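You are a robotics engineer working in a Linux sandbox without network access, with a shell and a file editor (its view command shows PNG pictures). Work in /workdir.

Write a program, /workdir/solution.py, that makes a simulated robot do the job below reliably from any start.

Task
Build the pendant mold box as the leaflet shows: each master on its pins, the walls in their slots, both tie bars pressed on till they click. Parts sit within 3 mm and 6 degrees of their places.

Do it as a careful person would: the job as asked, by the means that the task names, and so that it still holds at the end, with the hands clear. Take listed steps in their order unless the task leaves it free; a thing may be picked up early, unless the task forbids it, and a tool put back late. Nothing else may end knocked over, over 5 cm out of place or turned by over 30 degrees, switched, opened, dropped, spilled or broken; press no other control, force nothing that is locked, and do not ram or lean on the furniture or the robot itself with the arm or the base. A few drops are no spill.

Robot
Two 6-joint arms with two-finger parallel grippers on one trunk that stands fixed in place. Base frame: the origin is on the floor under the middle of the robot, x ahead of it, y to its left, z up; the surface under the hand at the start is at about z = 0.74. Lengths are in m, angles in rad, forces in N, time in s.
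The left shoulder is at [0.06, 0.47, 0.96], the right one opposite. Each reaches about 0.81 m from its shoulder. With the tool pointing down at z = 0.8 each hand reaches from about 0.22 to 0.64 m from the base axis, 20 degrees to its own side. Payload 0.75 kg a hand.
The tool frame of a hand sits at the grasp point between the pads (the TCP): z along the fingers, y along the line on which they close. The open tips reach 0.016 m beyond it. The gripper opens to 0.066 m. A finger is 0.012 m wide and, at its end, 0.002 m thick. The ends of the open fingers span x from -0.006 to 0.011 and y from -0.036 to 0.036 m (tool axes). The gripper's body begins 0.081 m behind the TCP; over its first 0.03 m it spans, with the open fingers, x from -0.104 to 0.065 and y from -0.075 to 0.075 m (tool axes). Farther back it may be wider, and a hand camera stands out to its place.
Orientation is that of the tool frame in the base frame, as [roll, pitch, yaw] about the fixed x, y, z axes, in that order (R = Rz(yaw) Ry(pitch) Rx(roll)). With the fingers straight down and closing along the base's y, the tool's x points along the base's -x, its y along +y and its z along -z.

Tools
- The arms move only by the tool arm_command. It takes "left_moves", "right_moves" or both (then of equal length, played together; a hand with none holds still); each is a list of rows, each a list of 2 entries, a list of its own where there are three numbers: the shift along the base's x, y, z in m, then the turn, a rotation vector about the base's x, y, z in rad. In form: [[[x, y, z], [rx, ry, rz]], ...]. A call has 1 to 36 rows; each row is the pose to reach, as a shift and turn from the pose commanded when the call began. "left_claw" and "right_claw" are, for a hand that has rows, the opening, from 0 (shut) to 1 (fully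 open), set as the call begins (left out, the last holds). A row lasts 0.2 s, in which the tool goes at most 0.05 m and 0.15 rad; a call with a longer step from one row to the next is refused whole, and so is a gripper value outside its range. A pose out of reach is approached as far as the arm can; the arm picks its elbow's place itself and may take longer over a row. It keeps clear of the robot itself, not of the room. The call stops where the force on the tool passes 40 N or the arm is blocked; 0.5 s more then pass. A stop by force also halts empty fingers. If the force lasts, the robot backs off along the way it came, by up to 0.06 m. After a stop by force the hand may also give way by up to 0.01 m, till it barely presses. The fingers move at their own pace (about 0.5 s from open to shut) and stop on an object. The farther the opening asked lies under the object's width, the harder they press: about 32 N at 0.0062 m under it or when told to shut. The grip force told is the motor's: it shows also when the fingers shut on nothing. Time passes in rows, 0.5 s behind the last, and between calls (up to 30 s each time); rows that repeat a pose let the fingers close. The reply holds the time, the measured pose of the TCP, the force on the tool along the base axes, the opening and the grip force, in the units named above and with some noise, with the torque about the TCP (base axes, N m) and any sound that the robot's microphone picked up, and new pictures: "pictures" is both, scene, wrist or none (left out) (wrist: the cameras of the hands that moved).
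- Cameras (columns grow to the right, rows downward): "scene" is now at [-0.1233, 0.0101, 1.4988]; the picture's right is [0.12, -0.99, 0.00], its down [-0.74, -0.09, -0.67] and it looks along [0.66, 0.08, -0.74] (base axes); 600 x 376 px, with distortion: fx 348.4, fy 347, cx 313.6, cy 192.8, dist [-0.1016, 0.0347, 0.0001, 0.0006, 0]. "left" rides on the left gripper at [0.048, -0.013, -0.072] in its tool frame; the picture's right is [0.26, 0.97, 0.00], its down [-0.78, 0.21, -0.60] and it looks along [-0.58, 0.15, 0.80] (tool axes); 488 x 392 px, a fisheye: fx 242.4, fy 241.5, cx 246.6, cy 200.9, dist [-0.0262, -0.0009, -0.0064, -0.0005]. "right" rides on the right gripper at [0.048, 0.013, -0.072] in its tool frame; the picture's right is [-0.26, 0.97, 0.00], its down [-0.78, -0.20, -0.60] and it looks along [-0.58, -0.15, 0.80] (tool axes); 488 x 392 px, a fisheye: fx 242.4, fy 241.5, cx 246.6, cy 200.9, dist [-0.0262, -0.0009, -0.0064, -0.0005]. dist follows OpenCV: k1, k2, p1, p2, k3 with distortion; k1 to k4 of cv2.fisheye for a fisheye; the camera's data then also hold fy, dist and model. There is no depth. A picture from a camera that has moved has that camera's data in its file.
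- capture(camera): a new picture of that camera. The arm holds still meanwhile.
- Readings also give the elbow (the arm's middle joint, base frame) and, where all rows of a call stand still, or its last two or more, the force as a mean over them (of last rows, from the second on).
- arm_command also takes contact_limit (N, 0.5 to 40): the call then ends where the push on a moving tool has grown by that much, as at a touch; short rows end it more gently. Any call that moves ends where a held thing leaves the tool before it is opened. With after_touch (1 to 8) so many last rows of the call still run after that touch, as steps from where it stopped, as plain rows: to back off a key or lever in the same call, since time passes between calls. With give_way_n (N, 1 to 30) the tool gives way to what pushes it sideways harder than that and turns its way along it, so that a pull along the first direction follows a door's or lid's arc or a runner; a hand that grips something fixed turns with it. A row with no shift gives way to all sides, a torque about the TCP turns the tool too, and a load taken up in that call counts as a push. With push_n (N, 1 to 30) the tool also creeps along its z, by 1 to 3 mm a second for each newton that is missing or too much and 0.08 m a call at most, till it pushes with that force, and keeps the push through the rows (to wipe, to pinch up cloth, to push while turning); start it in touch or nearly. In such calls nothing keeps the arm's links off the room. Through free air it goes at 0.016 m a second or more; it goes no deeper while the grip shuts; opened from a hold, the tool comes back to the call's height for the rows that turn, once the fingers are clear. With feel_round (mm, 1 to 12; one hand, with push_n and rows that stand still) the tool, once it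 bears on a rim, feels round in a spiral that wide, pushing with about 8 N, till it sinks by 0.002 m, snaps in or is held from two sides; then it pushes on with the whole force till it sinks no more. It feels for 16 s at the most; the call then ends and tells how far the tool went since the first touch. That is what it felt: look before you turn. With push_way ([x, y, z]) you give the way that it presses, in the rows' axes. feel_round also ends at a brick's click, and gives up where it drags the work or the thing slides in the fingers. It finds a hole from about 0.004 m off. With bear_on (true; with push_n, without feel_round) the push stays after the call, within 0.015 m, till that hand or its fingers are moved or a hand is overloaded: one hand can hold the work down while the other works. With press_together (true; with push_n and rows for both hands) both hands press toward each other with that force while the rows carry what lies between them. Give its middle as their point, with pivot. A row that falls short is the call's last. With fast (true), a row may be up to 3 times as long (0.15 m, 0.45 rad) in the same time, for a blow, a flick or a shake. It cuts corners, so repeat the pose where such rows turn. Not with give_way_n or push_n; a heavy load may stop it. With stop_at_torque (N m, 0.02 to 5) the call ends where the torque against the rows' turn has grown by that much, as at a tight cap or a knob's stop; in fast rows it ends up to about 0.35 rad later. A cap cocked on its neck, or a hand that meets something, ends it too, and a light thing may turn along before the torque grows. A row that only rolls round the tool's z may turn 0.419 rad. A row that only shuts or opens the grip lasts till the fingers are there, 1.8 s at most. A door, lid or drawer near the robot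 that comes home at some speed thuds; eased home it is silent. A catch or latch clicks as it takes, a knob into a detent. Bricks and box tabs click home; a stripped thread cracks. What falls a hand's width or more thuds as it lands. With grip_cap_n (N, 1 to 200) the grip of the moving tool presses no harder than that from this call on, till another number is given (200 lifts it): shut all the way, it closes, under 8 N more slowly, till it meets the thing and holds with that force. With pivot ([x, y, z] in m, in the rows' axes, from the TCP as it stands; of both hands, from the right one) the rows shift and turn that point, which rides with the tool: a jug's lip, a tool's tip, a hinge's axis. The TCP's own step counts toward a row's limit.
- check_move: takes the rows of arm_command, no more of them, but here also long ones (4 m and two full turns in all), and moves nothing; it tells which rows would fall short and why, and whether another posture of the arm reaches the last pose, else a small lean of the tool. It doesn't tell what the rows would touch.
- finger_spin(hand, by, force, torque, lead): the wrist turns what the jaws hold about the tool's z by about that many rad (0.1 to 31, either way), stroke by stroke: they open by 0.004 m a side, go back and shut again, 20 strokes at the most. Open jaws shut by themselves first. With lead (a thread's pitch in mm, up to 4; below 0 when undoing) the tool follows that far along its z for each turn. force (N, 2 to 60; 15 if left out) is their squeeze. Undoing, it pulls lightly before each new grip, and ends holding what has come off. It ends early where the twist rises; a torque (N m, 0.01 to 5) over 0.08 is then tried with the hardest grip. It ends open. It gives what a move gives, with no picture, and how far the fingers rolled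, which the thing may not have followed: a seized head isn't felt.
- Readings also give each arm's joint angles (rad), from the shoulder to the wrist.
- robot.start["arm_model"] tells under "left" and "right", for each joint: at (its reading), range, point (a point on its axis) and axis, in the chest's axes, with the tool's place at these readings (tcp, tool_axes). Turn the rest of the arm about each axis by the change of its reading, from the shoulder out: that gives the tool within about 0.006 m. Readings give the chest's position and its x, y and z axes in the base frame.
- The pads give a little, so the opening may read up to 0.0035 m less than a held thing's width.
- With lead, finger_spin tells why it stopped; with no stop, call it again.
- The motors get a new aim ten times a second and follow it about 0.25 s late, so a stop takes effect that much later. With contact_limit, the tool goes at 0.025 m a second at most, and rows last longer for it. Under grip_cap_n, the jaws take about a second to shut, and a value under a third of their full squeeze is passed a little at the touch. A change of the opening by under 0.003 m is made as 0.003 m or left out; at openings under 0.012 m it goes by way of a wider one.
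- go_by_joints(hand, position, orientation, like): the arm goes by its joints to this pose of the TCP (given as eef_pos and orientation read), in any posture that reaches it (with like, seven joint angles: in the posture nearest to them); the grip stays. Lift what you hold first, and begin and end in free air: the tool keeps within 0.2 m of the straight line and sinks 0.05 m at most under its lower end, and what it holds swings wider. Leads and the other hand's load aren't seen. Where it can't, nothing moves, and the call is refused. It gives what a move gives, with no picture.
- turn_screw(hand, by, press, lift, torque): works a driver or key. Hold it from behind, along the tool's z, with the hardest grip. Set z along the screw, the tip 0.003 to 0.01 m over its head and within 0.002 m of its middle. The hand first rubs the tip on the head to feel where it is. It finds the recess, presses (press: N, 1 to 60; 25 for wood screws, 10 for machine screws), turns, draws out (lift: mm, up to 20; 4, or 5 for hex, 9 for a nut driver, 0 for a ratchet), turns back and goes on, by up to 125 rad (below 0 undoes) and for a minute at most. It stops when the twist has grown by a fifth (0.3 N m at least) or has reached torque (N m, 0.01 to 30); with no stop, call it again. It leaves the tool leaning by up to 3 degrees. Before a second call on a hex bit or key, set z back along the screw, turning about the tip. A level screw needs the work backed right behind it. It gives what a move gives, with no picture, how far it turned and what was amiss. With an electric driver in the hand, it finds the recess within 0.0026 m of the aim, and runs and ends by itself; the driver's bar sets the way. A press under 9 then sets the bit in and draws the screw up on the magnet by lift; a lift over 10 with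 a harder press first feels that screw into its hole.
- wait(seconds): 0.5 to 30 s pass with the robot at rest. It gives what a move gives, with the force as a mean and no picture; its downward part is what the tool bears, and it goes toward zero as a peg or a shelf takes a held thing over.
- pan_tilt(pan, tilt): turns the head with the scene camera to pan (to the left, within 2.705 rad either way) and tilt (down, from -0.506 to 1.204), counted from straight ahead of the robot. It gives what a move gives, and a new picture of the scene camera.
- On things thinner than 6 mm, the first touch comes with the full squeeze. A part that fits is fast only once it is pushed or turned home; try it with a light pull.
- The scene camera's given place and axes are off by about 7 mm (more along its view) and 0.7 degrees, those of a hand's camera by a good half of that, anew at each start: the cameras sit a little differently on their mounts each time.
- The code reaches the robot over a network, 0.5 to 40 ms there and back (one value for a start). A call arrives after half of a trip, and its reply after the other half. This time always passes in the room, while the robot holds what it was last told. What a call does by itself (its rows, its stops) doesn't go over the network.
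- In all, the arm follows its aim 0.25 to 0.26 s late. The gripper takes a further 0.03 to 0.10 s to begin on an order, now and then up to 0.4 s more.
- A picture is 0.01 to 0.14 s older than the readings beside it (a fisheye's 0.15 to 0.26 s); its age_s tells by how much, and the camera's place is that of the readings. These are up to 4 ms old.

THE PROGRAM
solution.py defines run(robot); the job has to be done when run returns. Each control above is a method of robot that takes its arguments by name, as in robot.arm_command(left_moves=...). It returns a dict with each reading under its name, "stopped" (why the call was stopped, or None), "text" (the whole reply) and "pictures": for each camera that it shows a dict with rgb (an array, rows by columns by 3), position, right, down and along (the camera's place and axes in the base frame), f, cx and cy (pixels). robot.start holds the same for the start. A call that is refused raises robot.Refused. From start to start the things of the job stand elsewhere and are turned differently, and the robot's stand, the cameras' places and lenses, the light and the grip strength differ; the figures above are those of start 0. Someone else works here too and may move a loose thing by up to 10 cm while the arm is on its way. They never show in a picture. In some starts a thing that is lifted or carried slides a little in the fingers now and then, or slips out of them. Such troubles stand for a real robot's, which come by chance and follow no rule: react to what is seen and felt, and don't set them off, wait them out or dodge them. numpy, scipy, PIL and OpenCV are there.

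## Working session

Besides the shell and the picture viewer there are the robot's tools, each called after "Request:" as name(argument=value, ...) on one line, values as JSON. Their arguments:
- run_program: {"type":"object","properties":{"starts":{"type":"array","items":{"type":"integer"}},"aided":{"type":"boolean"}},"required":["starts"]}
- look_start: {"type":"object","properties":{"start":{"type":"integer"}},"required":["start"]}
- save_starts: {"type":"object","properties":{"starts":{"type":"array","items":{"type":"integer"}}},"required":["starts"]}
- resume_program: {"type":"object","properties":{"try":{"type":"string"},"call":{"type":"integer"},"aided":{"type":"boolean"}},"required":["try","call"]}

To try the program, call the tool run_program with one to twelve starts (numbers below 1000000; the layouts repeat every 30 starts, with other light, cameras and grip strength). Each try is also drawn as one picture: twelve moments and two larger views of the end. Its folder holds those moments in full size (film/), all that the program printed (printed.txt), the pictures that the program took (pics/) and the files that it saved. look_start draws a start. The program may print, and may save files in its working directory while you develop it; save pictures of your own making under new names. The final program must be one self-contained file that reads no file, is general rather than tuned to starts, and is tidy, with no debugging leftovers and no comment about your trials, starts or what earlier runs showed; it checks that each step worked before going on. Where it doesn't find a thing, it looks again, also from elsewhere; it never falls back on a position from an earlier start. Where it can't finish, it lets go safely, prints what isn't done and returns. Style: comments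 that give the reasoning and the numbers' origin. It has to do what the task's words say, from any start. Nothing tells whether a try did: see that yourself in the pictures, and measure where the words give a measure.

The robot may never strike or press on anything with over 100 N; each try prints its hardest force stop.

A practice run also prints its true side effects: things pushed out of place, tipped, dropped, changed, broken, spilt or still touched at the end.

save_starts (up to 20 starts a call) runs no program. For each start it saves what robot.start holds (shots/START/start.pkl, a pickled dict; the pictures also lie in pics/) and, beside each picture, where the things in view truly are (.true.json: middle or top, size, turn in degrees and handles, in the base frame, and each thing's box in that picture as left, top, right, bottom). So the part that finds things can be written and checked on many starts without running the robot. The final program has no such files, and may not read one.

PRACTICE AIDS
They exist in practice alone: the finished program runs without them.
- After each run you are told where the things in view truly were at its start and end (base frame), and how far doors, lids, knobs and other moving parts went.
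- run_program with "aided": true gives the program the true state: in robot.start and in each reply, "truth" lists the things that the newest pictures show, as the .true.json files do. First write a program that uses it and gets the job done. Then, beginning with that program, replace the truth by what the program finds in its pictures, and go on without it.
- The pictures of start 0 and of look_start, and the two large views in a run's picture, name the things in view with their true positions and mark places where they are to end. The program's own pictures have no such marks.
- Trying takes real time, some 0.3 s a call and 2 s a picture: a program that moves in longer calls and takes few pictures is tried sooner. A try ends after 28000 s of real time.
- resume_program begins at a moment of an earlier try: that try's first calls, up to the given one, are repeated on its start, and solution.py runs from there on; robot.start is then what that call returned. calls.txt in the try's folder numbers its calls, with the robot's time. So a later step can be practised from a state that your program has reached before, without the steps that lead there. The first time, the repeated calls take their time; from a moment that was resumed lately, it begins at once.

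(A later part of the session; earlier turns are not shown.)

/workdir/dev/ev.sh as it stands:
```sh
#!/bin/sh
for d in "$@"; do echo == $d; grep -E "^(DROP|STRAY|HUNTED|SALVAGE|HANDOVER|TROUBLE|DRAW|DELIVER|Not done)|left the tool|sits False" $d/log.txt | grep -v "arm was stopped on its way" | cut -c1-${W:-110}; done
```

Request:
run_program(starts=[301,306,312,315,323,326])

```text
start 301: the program ran to its end; ended at 1139 s after 553 calls; force stops 0; side effects: none; picture: runs/032_start301/film.png
truly, at the start (base frame, m): mold box base middle [0.552, 0.088, 0.776], turned -106.0 degrees; heart master middle [0.3, 0.129, 0.746], turned 84.0 degrees; flower master middle [0.34, -0.27, 0.745], turned -161.0 degrees; teardrop master middle [0.399, 0.024, 0.746], turned 175.0 degrees; disc master middle [0.407, 0.105, 0.746], turned 13.0 degrees; long mold wall middle [0.474, 0.303, 0.77], turned -77.0 degrees; short mold wall middle [0.523, 0.314, 0.77], turned -77.0 degrees; long mold wall middle [0.572, 0.325, 0.77], turned -77.0 degrees; short mold wall middle [0.621, 0.336, 0.77], turned -77.0 degrees; tie bar middle [0.417, -0.158, 0.747], turned 34.0 degrees; tie bar middle [0.581, -0.09, 0.747], turned 84.0 degrees; wall rack middle [0.547, 0.319, 0.749], turned -77.0 degrees
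truly, at the end (base frame, m): mold box base middle [0.504, 0.116, 0.776], turned -90.0 degrees; heart master middle [0.527, 0.149, 0.762], turned -90.0 degrees; flower master middle [0.528, 0.083, 0.762], turned -90.0 degrees; teardrop master middle [0.481, 0.149, 0.762], turned -90.0 degrees; disc master middle [0.48, 0.083, 0.762], turned -89.0 degrees; long mold wall middle [0.559, 0.116, 0.778], turned 90.0 degrees; short mold wall middle [0.504, 0.192, 0.778], turned -180.0 degrees; long mold wall middle [0.449, 0.115, 0.778], turned 90.0 degrees; short mold wall middle [0.505, 0.041, 0.778], turned 0.0 degrees; tie bar middle [0.503, 0.194, 0.808], turned -90.0 degrees; tie bar middle [0.505, 0.038, 0.808], turned 90.0 degrees; wall rack middle [0.543, 0.319, 0.749], turned -78.0 degrees
END placed 10 latched 2 calls 553 looks 149 real 1424s cpu 228s

start 306: the program ran to its end; ended at 737 s after 276 calls; force stops 0; side effects: mb teardrop on the floor; picture: runs/032_start306/film.png
truly, at the start (base frame, m): mold box base middle [0.484, 0.067, 0.776], turned 73.0 degrees; heart master middle [0.499, -0.242, 0.746], turned 143.0 degrees; flower master middle [0.521, -0.127, 0.745], turned 58.0 degrees; teardrop master middle [0.277, -0.283, 0.746], turned -8.0 degrees; disc master middle [0.319, -0.21, 0.746], turned -113.0 degrees; long mold wall middle [0.262, 0.266, 0.77], turned -76.0 degrees; short mold wall middle [0.311, 0.278, 0.77], turned -76.0 degrees; long mold wall middle [0.359, 0.29, 0.77], turned -76.0 degrees; short mold wall middle [0.408, 0.302, 0.77], turned -76.0 degrees; tie bar middle [0.269, 0.068, 0.747], turned 94.0 degrees; tie bar middle [0.325, -0.081, 0.747], turned -177.0 degrees; wall rack middle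 [0.335, 0.284, 0.749], turned -76.0 degrees; pendant mold box leaflet middle [0.745, -0.069, 0.873], turned -80.0 degrees
truly, at the end (base frame, m): mold box base middle [0.457, 0.104, 0.776], turned 78.0 degrees; heart master middle [0.428, 0.077, 0.762], turned 78.0 degrees; flower master middle [0.441, 0.142, 0.762], turned 78.0 degrees; disc master middle [0.488, 0.132, 0.762], turned 78.0 degrees; long mold wall middle [0.262, 0.266, 0.77], turned -76.0 degrees; short mold wall middle [0.311, 0.278, 0.77], turned -76.0 degrees; long mold wall middle [0.359, 0.29, 0.77], turned -76.0 degrees; short mold wall middle [0.408, 0.302, 0.77], turned -76.0 degrees; tie bar middle [0.269, 0.068, 0.747], turned 94.0 degrees; tie bar middle [0.325, -0.081, 0.747], turned -177.0 degrees; wall rack middle [0.335, 0.284, 0.749], turned -76.0 degrees
)
                                                                                                                              ^^^^^^^^^^^^^^^^^^^
<run_path>.Abort: the teardrop master was not found

END placed 3 latched 0 calls 276 looks 88 real 913s cpu 157s

start 312: the program ran to its end; ended at 1516 s after 649 calls; force stops 0; side effects: none; picture: runs/032_start312/film.png
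truly, at the start (base frame, m): mold box base middle [0.423, 0.103, 0.776], turned -111.0 degrees; heart master middle [0.422, -0.236, 0.746], turned -112.0 degrees; flower master middle [0.503, -0.201, 0.746], turned -35.0 degrees; teardrop master middle [0.344, -0.102, 0.746], turned 96.0 degrees; disc master middle [0.421, -0.156, 0.746], turned -102.0 degrees; long mold wall middle [0.302, 0.336, 0.77], turned -98.0 degrees; short mold wall middle [0.351, 0.329, 0.77], turned -98.0 degrees; long mold wall middle [0.401, 0.322, 0.77], turned -98.0 degrees; short mold wall middle [0.45, 0.315, 0.77], turned -98.0 degrees; tie bar middle [0.572, -0.13, 0.747], turned -76.0 degrees; tie bar middle [0.461, -0.061, 0.747], turned 89.0 degrees; wall rack middle [0.376, 0.325, 0.749], turned -98.0 degrees; pendant mold box leaflet middle [0.679, 0.161, 0.873], turned -94.0 degrees
truly, at the end (base frame, m): mold box base middle [0.42, 0.105, 0.776], turned -110.0 degrees; heart master middle [0.453, 0.128, 0.762], turned -110.0 degrees; flower master middle [0.432, 0.066, 0.762], turned -110.0 degrees; teardrop master middle [0.41, 0.144, 0.762], turned -112.0 degrees; disc master middle [0.387, 0.082, 0.762], turned 71.0 degrees; long mold wall middle [0.369, 0.123, 0.778], turned 70.0 degrees; short mold wall middle [0.449, 0.314, 0.77], turned 82.0 degrees; long mold wall middle [0.472, 0.086, 0.778], turned 70.0 degrees; short mold wall middle [0.395, 0.034, 0.778], turned 160.0 degrees; tie bar middle [0.572, -0.13, 0.747], turned -76.0 degrees; tie bar middle [0.461, -0.061, 0.747], turned 89.0 degrees; wall rack middle [0.374, 0.326, 0.749], turned -98.0 degrees; pendant mold box leaflet middle [0.679, 0.161, 0.873], turned -94.0 degrees
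tr(r))
                                                                                                                              ^^^^^^^^^^^^^^^^^^^
<run_path>.Abort: the short wall did not go in

END placed 7 latched 0 calls 649 looks 185 real 1866s cpu 394s

start 315: the program ran to its end; ended at 1271 s after 617 calls; force stops 0; side effects: none; picture: runs/032_start315/film.png
truly, at the start (base frame, m): mold box base middle [0.511, 0.092, 0.776], turned -67.0 degrees; heart master middle [0.256, -0.024, 0.746], turned -147.0 degrees; flower master middle [0.378, -0.239, 0.746], turned 122.0 degrees; teardrop master middle [0.291, -0.086, 0.746], turned 8.0 degrees; disc master middle [0.354, -0.009, 0.746], turned 79.0 degrees; long mold wall middle [0.353, 0.307, 0.77], turned -81.0 degrees; short mold wall middle [0.402, 0.314, 0.77], turned -81.0 degrees; long mold wall middle [0.452, 0.322, 0.77], turned -81.0 degrees; short mold wall middle [0.501, 0.33, 0.77], turned -81.0 degrees; tie bar middle [0.408, -0.123, 0.747], turned -5.0 degrees; tie bar middle [0.518, -0.143, 0.747], turned -119.0 degrees; wall rack middle [0.427, 0.318, 0.749], turned -81.0 degrees
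truly, at the end (base frame, m): mold box base middle [0.482, 0.134, 0.776], turned -82.0 degrees; heart master middle [0.5, 0.17, 0.762], turned -82.0 degrees; flower master middle [0.51, 0.104, 0.762], turned 98.0 degrees; teardrop master middle [0.455, 0.163, 0.762], turned 98.0 degrees; disc master middle [0.463, 0.098, 0.762], turned -82.0 degrees; long mold wall middle [0.427, 0.126, 0.778], turned 98.0 degrees; short mold wall middle [0.492, 0.06, 0.778], turned 8.0 degrees; long mold wall middle [0.536, 0.142, 0.778], turned 98.0 degrees; short mold wall middle [0.472, 0.208, 0.778], turned 8.0 degrees; tie bar middle [0.492, 0.057, 0.808], turned 98.0 degrees; tie bar middle [0.471, 0.211, 0.808], turned -82.0 degrees; wall rack middle [0.423, 0.318, 0.749], turned -81.0 degrees
END placed 10 latched 2 calls 617 looks 174 real 1562s cpu 249s

start 323: the program ran to its end; ended at 1513 s after 583 calls; force stops 0; side effects: none; picture: runs/032_start323/film.png
truly, at the start (base frame, m): mold box base middle [0.524, 0.1, 0.776], turned -176.0 degrees; heart master middle [0.282, 0.175, 0.746], turned 145.0 degrees; flower master middle [0.27, -0.023, 0.746], turned 123.0 degrees; teardrop master middle [0.361, 0.127, 0.746], turned -123.0 degrees; disc master middle [0.333, -0.094, 0.746], turned -180.0 degrees; long mold wall middle [0.401, 0.316, 0.77], turned -115.0 degrees; short mold wall middle [0.446, 0.295, 0.77], turned -115.0 degrees; long mold wall middle [0.492, 0.275, 0.77], turned -115.0 degrees; short mold wall middle [0.537, 0.254, 0.77], turned -115.0 degrees; tie bar middle [0.458, -0.119, 0.747], turned -179.0 degrees; tie bar middle [0.586, -0.047, 0.747], turned -72.0 degrees; wall rack middle [0.469, 0.285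, 0.749], turned -115.0 degrees
truly, at the end (base frame, m): mold box base middle [0.51, 0.104, 0.776], turned -172.0 degrees; heart master middle [0.546, 0.086, 0.762], turned -172.0 degrees; flower master middle [0.481, 0.075, 0.762], turned -171.0 degrees; teardrop master middle [0.539, 0.131, 0.762], turned -174.0 degrees; disc master middle [0.473, 0.123, 0.762], turned -172.0 degrees; long mold wall middle [0.502, 0.158, 0.778], turned 8.0 degrees; short mold wall middle [0.435, 0.092, 0.778], turned 99.0 degrees; long mold wall middle [0.518, 0.049, 0.778], turned -171.0 degrees; short mold wall middle [0.539, 0.252, 0.77], turned -111.0 degrees; tie bar middle [0.458, -0.119, 0.747], turned -179.0 degrees; tie bar middle [0.586, -0.047, 0.747], turned -72.0 degrees; wall rack middle [0.471, 0.277, 0.749], turned -111.0 degrees; pendant mold box leaflet middle [0.797, 0.197, 0.873], turned -84.0 degrees
-4:]))==1: raise Abort(str(r))
                                                                                                                              ^^^^^^^^^^^^^^^^^^^
<run_path>.Abort: None

END placed 7 latched 0 calls 583 looks 166 real 1854s cpu 460s

start 326: the program ran to its end; ended at 819 s after 443 calls; force stops 0; side effects: none; picture: runs/032_start326/film.png
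truly, at the start (base frame, m): mold box base middle [0.483, 0.075, 0.776], turned -89.0 degrees; heart master middle [0.515, -0.106, 0.746], turned 25.0 degrees; flower master middle [0.294, -0.037, 0.746], turned -129.0 degrees; teardrop master middle [0.338, 0.056, 0.746], turned 12.0 degrees; disc master middle [0.294, -0.217, 0.746], turned -65.0 degrees; long mold wall middle [0.299, 0.335, 0.77], turned -122.0 degrees; short mold wall middle [0.341, 0.308, 0.77], turned -122.0 degrees; long mold wall middle [0.383, 0.282, 0.77], turned -122.0 degrees; short mold wall middle [0.425, 0.255, 0.77], turned -122.0 degrees; tie bar middle [0.299, -0.123, 0.747], turned 113.0 degrees; tie bar middle [0.444, -0.118, 0.747], turned -2.0 degrees; wall rack middle [0.362, 0.295, 0.749], turned -122.0 degrees
truly, at the end (base frame, m): mold box base middle [0.483, 0.075, 0.776], turned -89.0 degrees; heart master middle [0.506, 0.108, 0.762], turned -89.0 degrees; flower master middle [0.508, 0.042, 0.762], turned -89.0 degrees; teardrop master middle [0.46, 0.107, 0.762], turned -89.0 degrees; disc master middle [0.46, 0.042, 0.762], turned 91.0 degrees; long mold wall middle [0.429, 0.073, 0.778], turned -89.0 degrees; short mold wall middle [0.483, 0.15, 0.778], turned 1.0 degrees; long mold wall middle [0.539, 0.075, 0.778], turned 91.0 degrees; short mold wall middle [0.485, -0.001, 0.778], turned -179.0 degrees; tie bar middle [0.485, -0.003, 0.808], turned -89.0 degrees; tie bar middle [0.482, 0.153, 0.808], turned -89.0 degrees; wall rack middle [0.36, 0.296, 0.749], turned -123.0 degrees
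END placed 10 latched 2 calls 443 looks 116 real 1073s cpu 126s
```

```bash
cd /workdir && W=100 dev/ev.sh runs/032_start306 runs/032_start312 runs/032_start323 | grep -v "^STRAY" | head -80
```

```text
== runs/032_start306
   [174] stopped in row 14 (right hand): the held thing left the tool; the commanded pose is now the
HUNTED L58 teardrop master False False
TROUBLE[224] the teardrop master was not found
HUNTED L76 teardrop master False False
TROUBLE[276] the teardrop master was not found
== runs/032_start312
DROP[212] L63 long wall [481.  79. 813.] rpy[-0.  0. 69.]
HUNTED L66 long wall [480.  79. 756.] rpy[  -0.    0. -112.] True
SALVAGE[222] left long wall at [0.48  0.079] merit 3.9 lean 9 width 5
DELIVER[231] left long wall
DROP[270] L79 long wall [378. 117. 812.] rpy[ 0.  0. 69.]
HUNTED L82 long wall [377. 119. 756.] rpy[   0.   -0. -111.] True
SALVAGE[280] left long wall at [0.377 0.119] merit 4.0 lean 0 width 5
DELIVER[288] left long wall
DROP[322] L94 short wall [401.  30. 837.] rpy[ -0.   0. 159.]
HUNTED L101 short wall [407.  49. 774.] rpy[-19.   7. 163.] True
SALVAGE[347] left short wall at [0.407 0.049] merit 4.0 lean 0 width 5
TROUBLE[350] the fallen short wall has been moved
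HUNTED L105 short wall [406.  29. 786.] rpy[  0.  20. 158.] True
SALVAGE[363] left short wall at [0.406 0.029] merit 4.0 lean 0 width 5
DELIVER[374] left short wall
TROUBLE[381] the short wall has swung in the fingers
DELIVER[383] left short wall
TROUBLE[409] the short wall has swung in the fingers
DELIVER[411] left short wall
SALVAGE[422] right fallen short wall at [ 0.35  -0.009] merit 4.3 lean 9 width 45
DELIVER[432] right fallen short wall
HANDOVER[433] L126 right merit 10.4 [460.  38. 941.] rpy[-135.    6.   -9.] grip [45. -0. 18.] [-1. 
TROUBLE[438] the short wall did not show in the other hand
DELIVER[440] right fallen short wall
HANDOVER[441] L129 right merit 10.3 [380. -82. 941.] rpy[ 135.    6. -172.] grip [45. -0. 18.] [-4. 
DELIVER[460] left short wall
DROP[497] L141 short wall [358. 325. 839.] rpy[  0.  -0. -98.]
HUNTED L144 fallen short wall [339. 339. 760.] rpy[ 2. -1. 82.] True
SALVAGE[506] left fallen short wall at [0.339 0.339] merit 2.4 lean 9 width 45
TROUBLE[512] the fallen short wall was not where it was expected
HUNTED L148 fallen short wall [339. 340. 761.] rpy[ 1.  1. 82.] True
SALVAGE[519] left fallen short wall at [0.339 0.34 ] merit 2.4 lean 26 width 45
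DELIVER[529] left fallen short wall
SALVAGE[540] right fallen short wall at [ 0.399 -0.128] merit 5.4 lean 0 width 45
TROUBLE[545] the fallen short wall has been moved
HUNTED L156 fallen short wall [ 400. -127.  740.] rpy[  0.   0. 149.] False
SALVAGE[549] right fallen short wall at [ 0.4   -0.127] merit 5.4 lean 0 width 45
DELIVER[560] right fallen short wall
HANDOVER[561] L160 right merit 8.7 [436. -73. 941.] rpy[145.   0. 165.] grip [-19.   0.  16.] [20. -
DELIVER[576] left short wall
TROUBLE[649] the short wall did not go in
== runs/032_start323
TROUBLE[51] the flower master was not where it was expected
HUNTED L19 flower master [228. -88. 740.] rpy[  0.   0. 123.] False
DROP[100] L32 heart master [541.  89. 765.] rpy[  -0.   -0. -171.]
HUNTED L35 heart master [542.  91. 757.] rpy[  -1.    0. -169.] True
SALVAGE[111] left heart master at [0.542 0.091] merit 0.6 lean 18 width 32
DROP[167] L51 disc master [408.  33. 863.] rpy[-0. -0.  6.]
DROP[247] L71 long wall [516.  54. 841.] rpy[  -0.    0. -170.]
HUNTED L75 long wall [522.  54. 785.] rpy[ -4. -16.  10.] True
SALVAGE[259] left long wall at [0.522 0.054] merit 4.0 lean 0 width 5
TROUBLE[264] the fallen long wall was not where it was expected
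HUNTED L79 long wall [519.  55. 783.] rpy[ -2. -16.  10.] True
SALVAGE[273] left long wall at [0.519 0.055] merit 3.9 lean 9 width 5
DELIVER[282] left long wall
DROP[319] L92 long wall [500. 223. 843.] rpy[  -0.    0. -129.]
HUNTED L95 fallen long wall [488. 241. 760.] rpy[ 0. -0. 65.] True
SALVAGE[329] left fallen long wall at [0.488 0.241] merit 2.7 lean 7 width 45
DELIVER[339] left fallen long wall
SALVAGE[348] right fallen long wall at [0.319 0.017] merit 5.3 lean 0 width 45
DELIVER[360] right fallen long wall
HANDOVER[361] L105 right merit 10.1 [405. -82. 939.] rpy[ 125.   -0. -150.] grip [24. -0. 17.] [-26.
DELIVER[379] left long wall
DROP[414] L117 short wall [439. 296. 836.] rpy[   0.   -0. -113.]
HUNTED L120 fallen short wall [407. 315. 758.] rpy[24. -0. 66.] True
SALVAGE[423] left fallen short wall at [0.407 0.315] merit 0.9 lean 27 width 45
   [433] stopped in row 6 (left hand): the held thing left the tool; the commanded pose is now the m
HUNTED L125 fallen short wall [406. 314. 757.] rpy[24. -0. 66.] True
SALVAGE[441] left fallen short wall at [0.406 0.314] merit -0.3 lean 37 width 45
TROUBLE[449] the fingers missed the fallen short wall
SALVAGE[451] left fallen short wall at [0.406 0.314] merit -0.6 lean 29 width 45
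TROUBLE[454] the fallen short wall has been moved
HUNTED L134 rack False False
```

```bash
cd /workdir && ls && wc -l src/*.py && cat build.sh && ls runs | tail -30
```

```text
build.sh
dev
lay.py
pics
runs
shots
sol.py
solution.py
src
src_021
src_026
src_030
start0
v
   120 src/0_head.py
   124 src/1_models.py
   178 src/1b_parts.py
   282 src/2_vision.py
   220 src/3_arm.py
   318 src/4_map.py
   460 src/5_plan.py
   482 src/6_job.py
  2184 total
#!/bin/sh
cd /workdir; cat src/[0-9]*.py > sol.py; cat sol.py "$@" > solution.py
028_start255
028_start256
028_start258
029_start254
029_start260
029_start261
029_start262
029_start263
029_start264
029_start266
029_start267
030_start269
030_start270
030_start272
030_start273
030_start275
030_start278
030_start279
030_start280
030_start283
030_start287
030_start289
030_start298
031_start246
032_start301
032_start306
032_start312
032_start315
032_start323
032_start326
```

```bash
cd /workdir && W=140 dev/ev.sh runs/032_start306 | head -80; ls runs/032_start306 | head -30
```

```text
== runs/032_start306
   [174] stopped in row 14 (right hand): the held thing left the tool; the commanded pose is now the measured one | S
STRAY L53 3s teardrop master none 
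STRAY L54 8s teardrop master none 
STRAY L55 2s teardrop master none 
STRAY L56 2s teardrop master none 
STRAY L57 7s teardrop master none 
STRAY L58 6s teardrop master none 
HUNTED L58 teardrop master False False
TROUBLE[224] the teardrop master was not found
STRAY L71 7s teardrop master none 
STRAY L72 6s teardrop master none 
STRAY L73 6s teardrop master none 
STRAY L74 6s teardrop master none 
STRAY L75 8s teardrop master none 
STRAY L76 7s teardrop master none 
HUNTED L76 teardrop master False False
TROUBLE[276] the teardrop master was not found
calls.pkl
calls.txt
film
film.png
log.txt
look001.jpg
look001.pkl
look002.jpg
look002.pkl
look003.jpg
look003.pkl
look004.jpg
look004.pkl
look005.jpg
look005.pkl
look006.jpg
look006.pkl
look007.jpg
look007.pkl
look008.jpg
look008.pkl
look009.jpg
look009.pkl
look010.jpg
look010.pkl
look011.jpg
look011.pkl
look012.jpg
look012.pkl
look013.jpg
```

```bash
cd /workdir && cat src/0_head.py src/3_arm.py
```

```text
"""Builds the pendant mold box: four masters, two long walls, two short walls, two tie bars.

The arms' readings are off by millimetres and degrees while the fits leave half a
millimetre, so every part is set by sight: a hand camera sees the held part and the
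base in one picture, edge models give both poses, and the arm closes the difference.
Lengths are in metres, angles in radians; a pose is a 4 x 4 matrix.
"""
import copy
import itertools
import re

import cv2
import numpy as np
from scipy import fft
from scipy.ndimage import gaussian_filter1d
from scipy.spatial import ConvexHull
from scipy.spatial.transform import Rotation

MM = 1e-3
DEG = np.pi / 180
TABLE = 0.74
HANDS = ("left", "right")


class Trouble(Exception):
    """A step did not work out; the caller looks again and retries."""


# ---------------------------------------------------------------- poses

def pose(rot=None, pos=(0, 0, 0)):
    T = np.eye(4)
    if rot is not None:
        T[:3, :3] = rot
    T[:3, 3] = pos
    return T


def shift(x=0.0, y=0.0, z=0.0):
    return pose(pos=(x, y, z))


def turn(axis, angle):
    """Rotation about the x, y or z axis (0, 1, 2)."""
    T = np.eye(4)
    i, j = (axis + 1) % 3, (axis + 2) % 3
    T[i, i] = T[j, j] = np.cos(angle)
    T[j, i] = np.sin(angle)
    T[i, j] = -T[j, i]
    return T


def flat(x, y, z, yaw):
    return shift(x, y, z) @ turn(2, yaw)


def inv(T):
    return pose(T[:3, :3].T, -T[:3, :3].T @ T[:3, 3])


def apply(T, points):
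    return np.asarray(points) @ T[:3, :3].T + T[:3, 3]


def from_vector(v):
    return pose(Rotation.from_rotvec(v[3:]).as_matrix(), v[:3])


def to_vector(T):
    return np.r_[T[:3, 3], Rotation.from_matrix(T[:3, :3]).as_rotvec()]


def change(A, B):
    """Shift and turn from pose A to pose B, along the outer frame's axes."""
    return np.r_[B[:3, 3] - A[:3, 3], to_vector(B @ inv(A))[3:]]


def nudged(T, v):
    return pose(from_vector(v)[:3, :3] @ T[:3, :3], T[:3, 3] + v[:3])


def yaw_of(T):
    return np.arctan2(T[1, 0], T[0, 0])


def wrap(angle):
    return (angle + np.pi) % (2 * np.pi) - np.pi


def norm(v):
    return np.linalg.norm(v, axis=-1)


def unit(v):
    return v / (norm(v)[..., None] + 1e-12)


def spread(mm, deg):
    """Information matrix of a pose known to so many mm and degrees along each axis."""
    sigma = np.r_[np.broadcast_to(mm, 3) * MM, np.broadcast_to(deg, 3) * DEG]
    return np.diag(sigma ** -2.0)


def grid(*axes):
    return np.stack(np.meshgrid(*axes, indexing="ij"), -1).reshape(-1, len(axes))


def span(half, step):
    n = int(round(half / step))
    return np.arange(-n, n + 1) * step


DOWN = turn(1, np.pi)  # fingers straight down, closing along y


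def hand_pose(x, y, z, heading, pitch=0.0, roll=0.0):
    """Fingers down; the hand camera looks toward the heading, and a negative pitch swings the fingers that way."""
    return flat(x, y, z, heading) @ DOWN @ turn(1, pitch) @ turn(0, roll)


# ---------------------------------------------------------------- arm kinematics and motion
# Link sizes are those of robot.start["arm_model"]: the upper arm goes 0.3 m up and 0.06 m ahead,
# the forearm is 0.3 m long, and the TCP lies 0.2 m from the wrist.

SHOULDER = {"left": np.array([0.06, 0.47, 0.96]), "right": np.array([0.06, -0.47, 0.96])}
UPPER, CRANK, FORE, WRIST = np.hypot(0.3, 0.06), np.arctan2(0.06, 0.3), 0.3, 0.2
OPENING = 0.066
TOUCH = np.zeros(3)  # as a force: a move that may meet something
CRUISE = 1.07  # height of the wrist at which the tips and a held wall clear the finished box by 2 cm


def forward(hand, q):
    return (shift(*SHOULDER[hand]) @ turn(2, q[0]) @ turn(1, q[1]) @ shift(0.06, 0, 0.3) @ turn(1, q[2])
            @ shift(z=FORE) @ turn(2, q[3]) @ turn(1, q[4]) @ turn(2, q[5]) @ shift(z=WRIST))


def inverse(hand, T):
    """Joint angles (elbow up) for one pose or an array of them; beyond reach the elbow comes out straight."""
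    R = T[..., :3, :3]
    w = T[..., :3, 3] - WRIST * R[..., 2] - SHOULDER[hand]
    bend = np.arccos(np.clip((norm(w) ** 2 - UPPER ** 2 - FORE ** 2) / (2 * UPPER * FORE), -1, 1))
    swing = np.arctan2(w[..., 1], w[..., 0])
    slope = np.arctan2(norm(w[..., :2]), w[..., 2]) + np.arctan2(UPPER * np.sin(bend), FORE + UPPER * np.cos(bend))
    y = np.stack([-np.sin(swing), np.cos(swing), 0 * swing], -1)
    z = np.stack([np.cos(swing) * np.sin(slope), np.sin(swing) * np.sin(slope), np.cos(slope)], -1)
    W = np.stack([np.cross(y, z), y, z], -2) @ R
    return np.stack([swing, slope - bend - CRANK, bend + CRANK, np.arctan2(W[..., 1, 2], W[..., 0, 2]),
                     np.arccos(np.clip(W[..., 2, 2], -1, 1)), np.arctan2(W[..., 2, 1], -W[..., 2, 0])], -1)


def jacobian(hand, q):
    return np.array([change(forward(hand, q), forward(hand, q + 1e-5 * v)) * 1e5 for v in np.eye(6)]).T


def slack(q):
    """How far (rad) a posture stays from the stretched arm and from the joints' ends."""
    return np.min([q[..., 2] - 0.42, 2 * (1.22 - q[..., 1]), 2.98 - np.abs(q[..., 5]), q[..., 4] - 0.3,
                   2.15 - q[..., 4], 1.5 - np.abs(q[..., 3])], axis=0)


def raised(tools):
    tools = np.array(tools)
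    tools[..., 2, 3] = CRUISE + WRIST * tools[..., 2, 2]
    return tools


class Head:
    """The scene camera; its offset is a small move in its own frame."""

    name, held = "scene", None

    def __init__(self, offset, slots):
        self.offset, self.slots, self.pose = offset, slots, np.eye(4)

    def camera(self):
        return self.pose @ from_vector(self.offset)


class Arm:
    """Moves one arm to true poses, in spite of its soft joints.

    A joint comes to rest short of its command by its friction band, and the whole arm sags. Bands
    and sag are learnt from every free move and added to the next command. A move ends with the
    command in the middle of the bands, where the joints neither creep nor push.
    """

    # Joint steps below these (0.25 mm at the tool) are left out: the motors don't follow them.
    LEAST = np.array([0.5, 0.5, 0.7, 1.2, 1.2, 2.0]) * 1e-3
    STIFFNESS = np.array([160, 240, 240, 40, 90, 30])  # N m / rad, from how the read torques grow in a push
    SCATTER = np.array([1.0, 1.0, 1.5, 4, 4, 3]) * 1e-3  # of one arrival, in m and rad

    def __init__(self, robot, name, offset, slots):
        self.robot, self.name = robot, name
        self.offset, self.slots = offset, slots  # true less read joint angles; the Map keeps them up to date
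        self.mount, self.glances = nominal_mount(name), []
        self.held, self.leeway = None, None  # a Thing, and how well its seat in the hand is known
        self.q, self.travel, self.sounds, self.failures = None, 0.0, [], []
        self.sag, self.band = np.zeros(6), np.array([4.2, 10.5, 5.8, 2, 3, 5.4]) * 1e-3
        self.doubt = np.diag(np.r_[[6] * 3, [15] * 3, 0.3 * self.band / 1e-3] * 1e-3) ** 2
        self.read(robot.start)
        self.command = pose(DOWN[:3, :3], self.aim(self.q)[:3, 3])  # the hands start out pointing down

    def read(self, reply):
        R = Rotation.from_euler("xyz", reply[self.name + "_orientation"]).as_matrix()
        self.reading = pose(R, reply[self.name + "_eef_pos"])
        q = inverse(self.name, self.reading)
        self.travel += 0 if self.q is None else norm(q - self.q)
        self.q, self.gap = q, reply[self.name + "_finger_gap"]
        self.force = np.array(reply[self.name + "_wrist_force"])

    def tool(self):
        return forward(self.name, self.q + self.offset)

    def camera(self):
        return self.tool() @ self.mount

    def above(self, T, more=0.0):
        """The pose at cruising height or more, drawn toward the shoulder if it would be out of reach there."""
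        T = shift(z=more) @ raised(T)
        while inverse(self.name, T)[2] < 0.42:
            T = shift(*3 * MM * unit(SHOULDER[self.name][:2] - (T[:2, 3] - WRIST * T[:2, 2]))) @ T
        return T

    def calibrate(self, data):
        """Finds how the camera sits on the hand from the open fingers; a mean of pictures blurs the rest away."""
        self.glances.append(data["rgb"].astype(np.float32))
        picture, nominal = Picture(dict(data, rgb=np.mean(self.glances, 0))), nominal_mount(self.name)
        edges = finger_edges(self.gap).moved(inv(nominal))
        edges = edges[picture.free(picture.project(edges.point))]
        trials = grid(span(6 * MM, MM), span(6 * MM, MM), span(15 * MM, 1.5 * MM), [0])
        start = flat(*trials[search_edges(picture, np.eye(4), edges[::2], trials).argmax()])
        fit = fit_edges(picture, start, lambda T: edges, spread([2.2, 2.2, 4.6], 0.4), prior_pose=np.eye(4))
        if fit.share > 0.5:
            self.mount = nominal @ inv(fit.T)

    def aim(self, q):
        """The command that holds these joint readings against gravity."""
        weight = np.array([0, 0.028 * norm(forward(self.name, q)[:2, 3] - SHOULDER[self.name][:2]),
                           0.04 * np.sin(q[1] + q[2]) - 0.03, 0, 0, 0])
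        return nudged(forward(self.name, q - weight), -self.sag)

    def send(self, commands, **options):
        """Plays commanded poses, a call for each 30 rows; tells whether they all ran."""
        rows = []
        for A, B in zip([self.command] + commands, commands):
            step = change(A, B)
            count = 1 + int(max(norm(step[:3]) / 0.045, norm(step[3:]) / 0.14))  # the limits of one row
            rows += [nudged(A, step * (k + 1) / count) for k in range(count)]
        for first in range(0, len(rows), 30):
            part = rows[first:first + 30]
            moves = [change(self.command, T).reshape(2, 3).tolist() for T in part]
            reply = self.robot.arm_command(**{self.name + "_moves": moves}, **options)
            self.read(reply)
            self.sounds += re.findall(r"\b(snap|click|pop)", " ".join(re.findall("heard: .*", reply["text"])))
            if reply["stopped"] or "as far as the arm can" in reply["text"]:
                self.command = self.reading  # the robot has done the same
                self.doubt[:6, :6] += np.diag(3 * self.SCATTER) ** 2
                return False
            self.command = part[-1]
        return True

    def path(self, start, end, step):
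        """Joint angles on the way, slow at both ends.

        The wrist goes straight, so it stays within reach, and the hand turns about the upright the
        way round that its last joint allows, so that what it holds stays level.
        """
        A, B = (forward(self.name, q) @ shift(z=-WRIST) for q in (start, end))
        yaw = end[0] - start[0] - end[5] + start[5]
        rest = change(A, pose((turn(2, -yaw) @ B)[:3, :3], B[:3, 3]))
        count = int(np.ceil(1.25 * max(norm(rest[:3]) / step, abs(yaw + rest[5]) / 0.1, norm(rest[3:]) / 0.07, 0.1)))
        t = np.arange(1, count + 1) / count
        wrists = [nudged(nudged(A, s * rest), np.r_[0, 0, 0, 0, 0, s * yaw]) for s in t - np.sin(2 * np.pi * t) / 25]
        return list(inverse(self.name, np.array(wrists) @ shift(z=WRIST)))

    def lead(self, q, force):
        """How far each joint's command has to lie ahead for the tool to push with this force, and not aside."""
        return force @ jacobian(self.name, q)[:3] / self.STIFFNESS

    def follow(self, targets, step=0.03, force=None, **options):
        """Goes through true tool poses, pushing with a force; with none, the free arrival teaches the friction."""
        ends = [inverse(self.name, T) - self.offset for T in targets]
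        if slack(np.array(ends)).min() < -0.15:
            raise Trouble("a pose is out of the %s arm's reach" % self.name)
        mark, way, commands = self.q, np.zeros(6), []
        for q in sum((self.path(a, b, step) for a, b in zip([self.q] + ends, ends)), []):
            moved = np.abs(q - mark) > self.LEAST
            way, mark = np.where(moved, np.sign(q - mark), way), np.where(moved, q, mark)
            commands.append(self.aim(q + self.band * way + (0 if force is None else self.lead(q, force))))
        self.doubt[:6, :6] += np.diag(2 * self.SCATTER) ** 2 * min(norm(ends[-1] - self.q) + 0.02, 1)
        done = self.send(commands + [commands[-1]] * 2 + [self.aim(ends[-1])] * (force is None), **options)
        if done and force is None:
            self.learn(ends[-1], way)
        return done

    def learn(self, q, way):
        """One Kalman step on the sag and the bands, from how the arrival missed."""
        wanted, J = forward(self.name, q), jacobian(self.name, q)
        H, idle = np.c_[np.eye(6), -J * way], J * self.band * (way == 0)
        gain = self.doubt @ H.T @ np.linalg.inv(H @ self.doubt @ H.T + np.diag(self.SCATTER ** 2) + idle @ idle.T)
        step = gain @ change(wanted, self.reading)
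        self.sag, self.band = self.sag + step[:6], np.clip(self.band + step[6:], 0, 0.03)
        self.doubt -= gain @ H @ self.doubt

    def miss(self, target):
        """Distance from a pose, with turns counted at 50 mm."""
        error = change(self.tool(), target)
        return np.hypot(norm(error[:3]), 0.05 * norm(error[3:]))

    def move(self, *targets, step=0.03, within=4 * MM, **options):
        """A free move, touched up till it ends close enough."""
        for _ in range(4):
            if not self.follow(targets, step, **options):
                raise Trouble("the %s arm was stopped on its way" % self.name)
            if self.miss(targets[-1]) < within:
                break
            targets = targets[-1:]

    def clicked(self):
        """Whether the last sound was that of a catch taking, not of one letting go."""
        return bool(self.sounds) and self.sounds[-1] != "pop"

    def press(self, most):
        """Pushes down harder and harder, and straight by the force readings, till it clicks; then eases off."""
        q, start, force = self.q, self.reading[2, 3], np.zeros(3)
        for _ in range(9):
            force -= np.clip((0, 0, most + 3) - self.force, -6, 6) * (0.5, 0.5, 1)
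            if not self.send([self.aim(q + self.lead(q, force))] * 3) or self.clicked() or self.force[2] > most:
                break
            if start - self.reading[2, 3] > 9 * MM:
                break  # the tips have slid off
        self.send([self.aim(self.q)] * 2)

    def claw(self, gap):
        return {self.name + "_claw": float(np.clip(gap / OPENING, 0, 1))}

    def grip(self, gap):
        self.send([self.command] * 4, **self.claw(gap))
```

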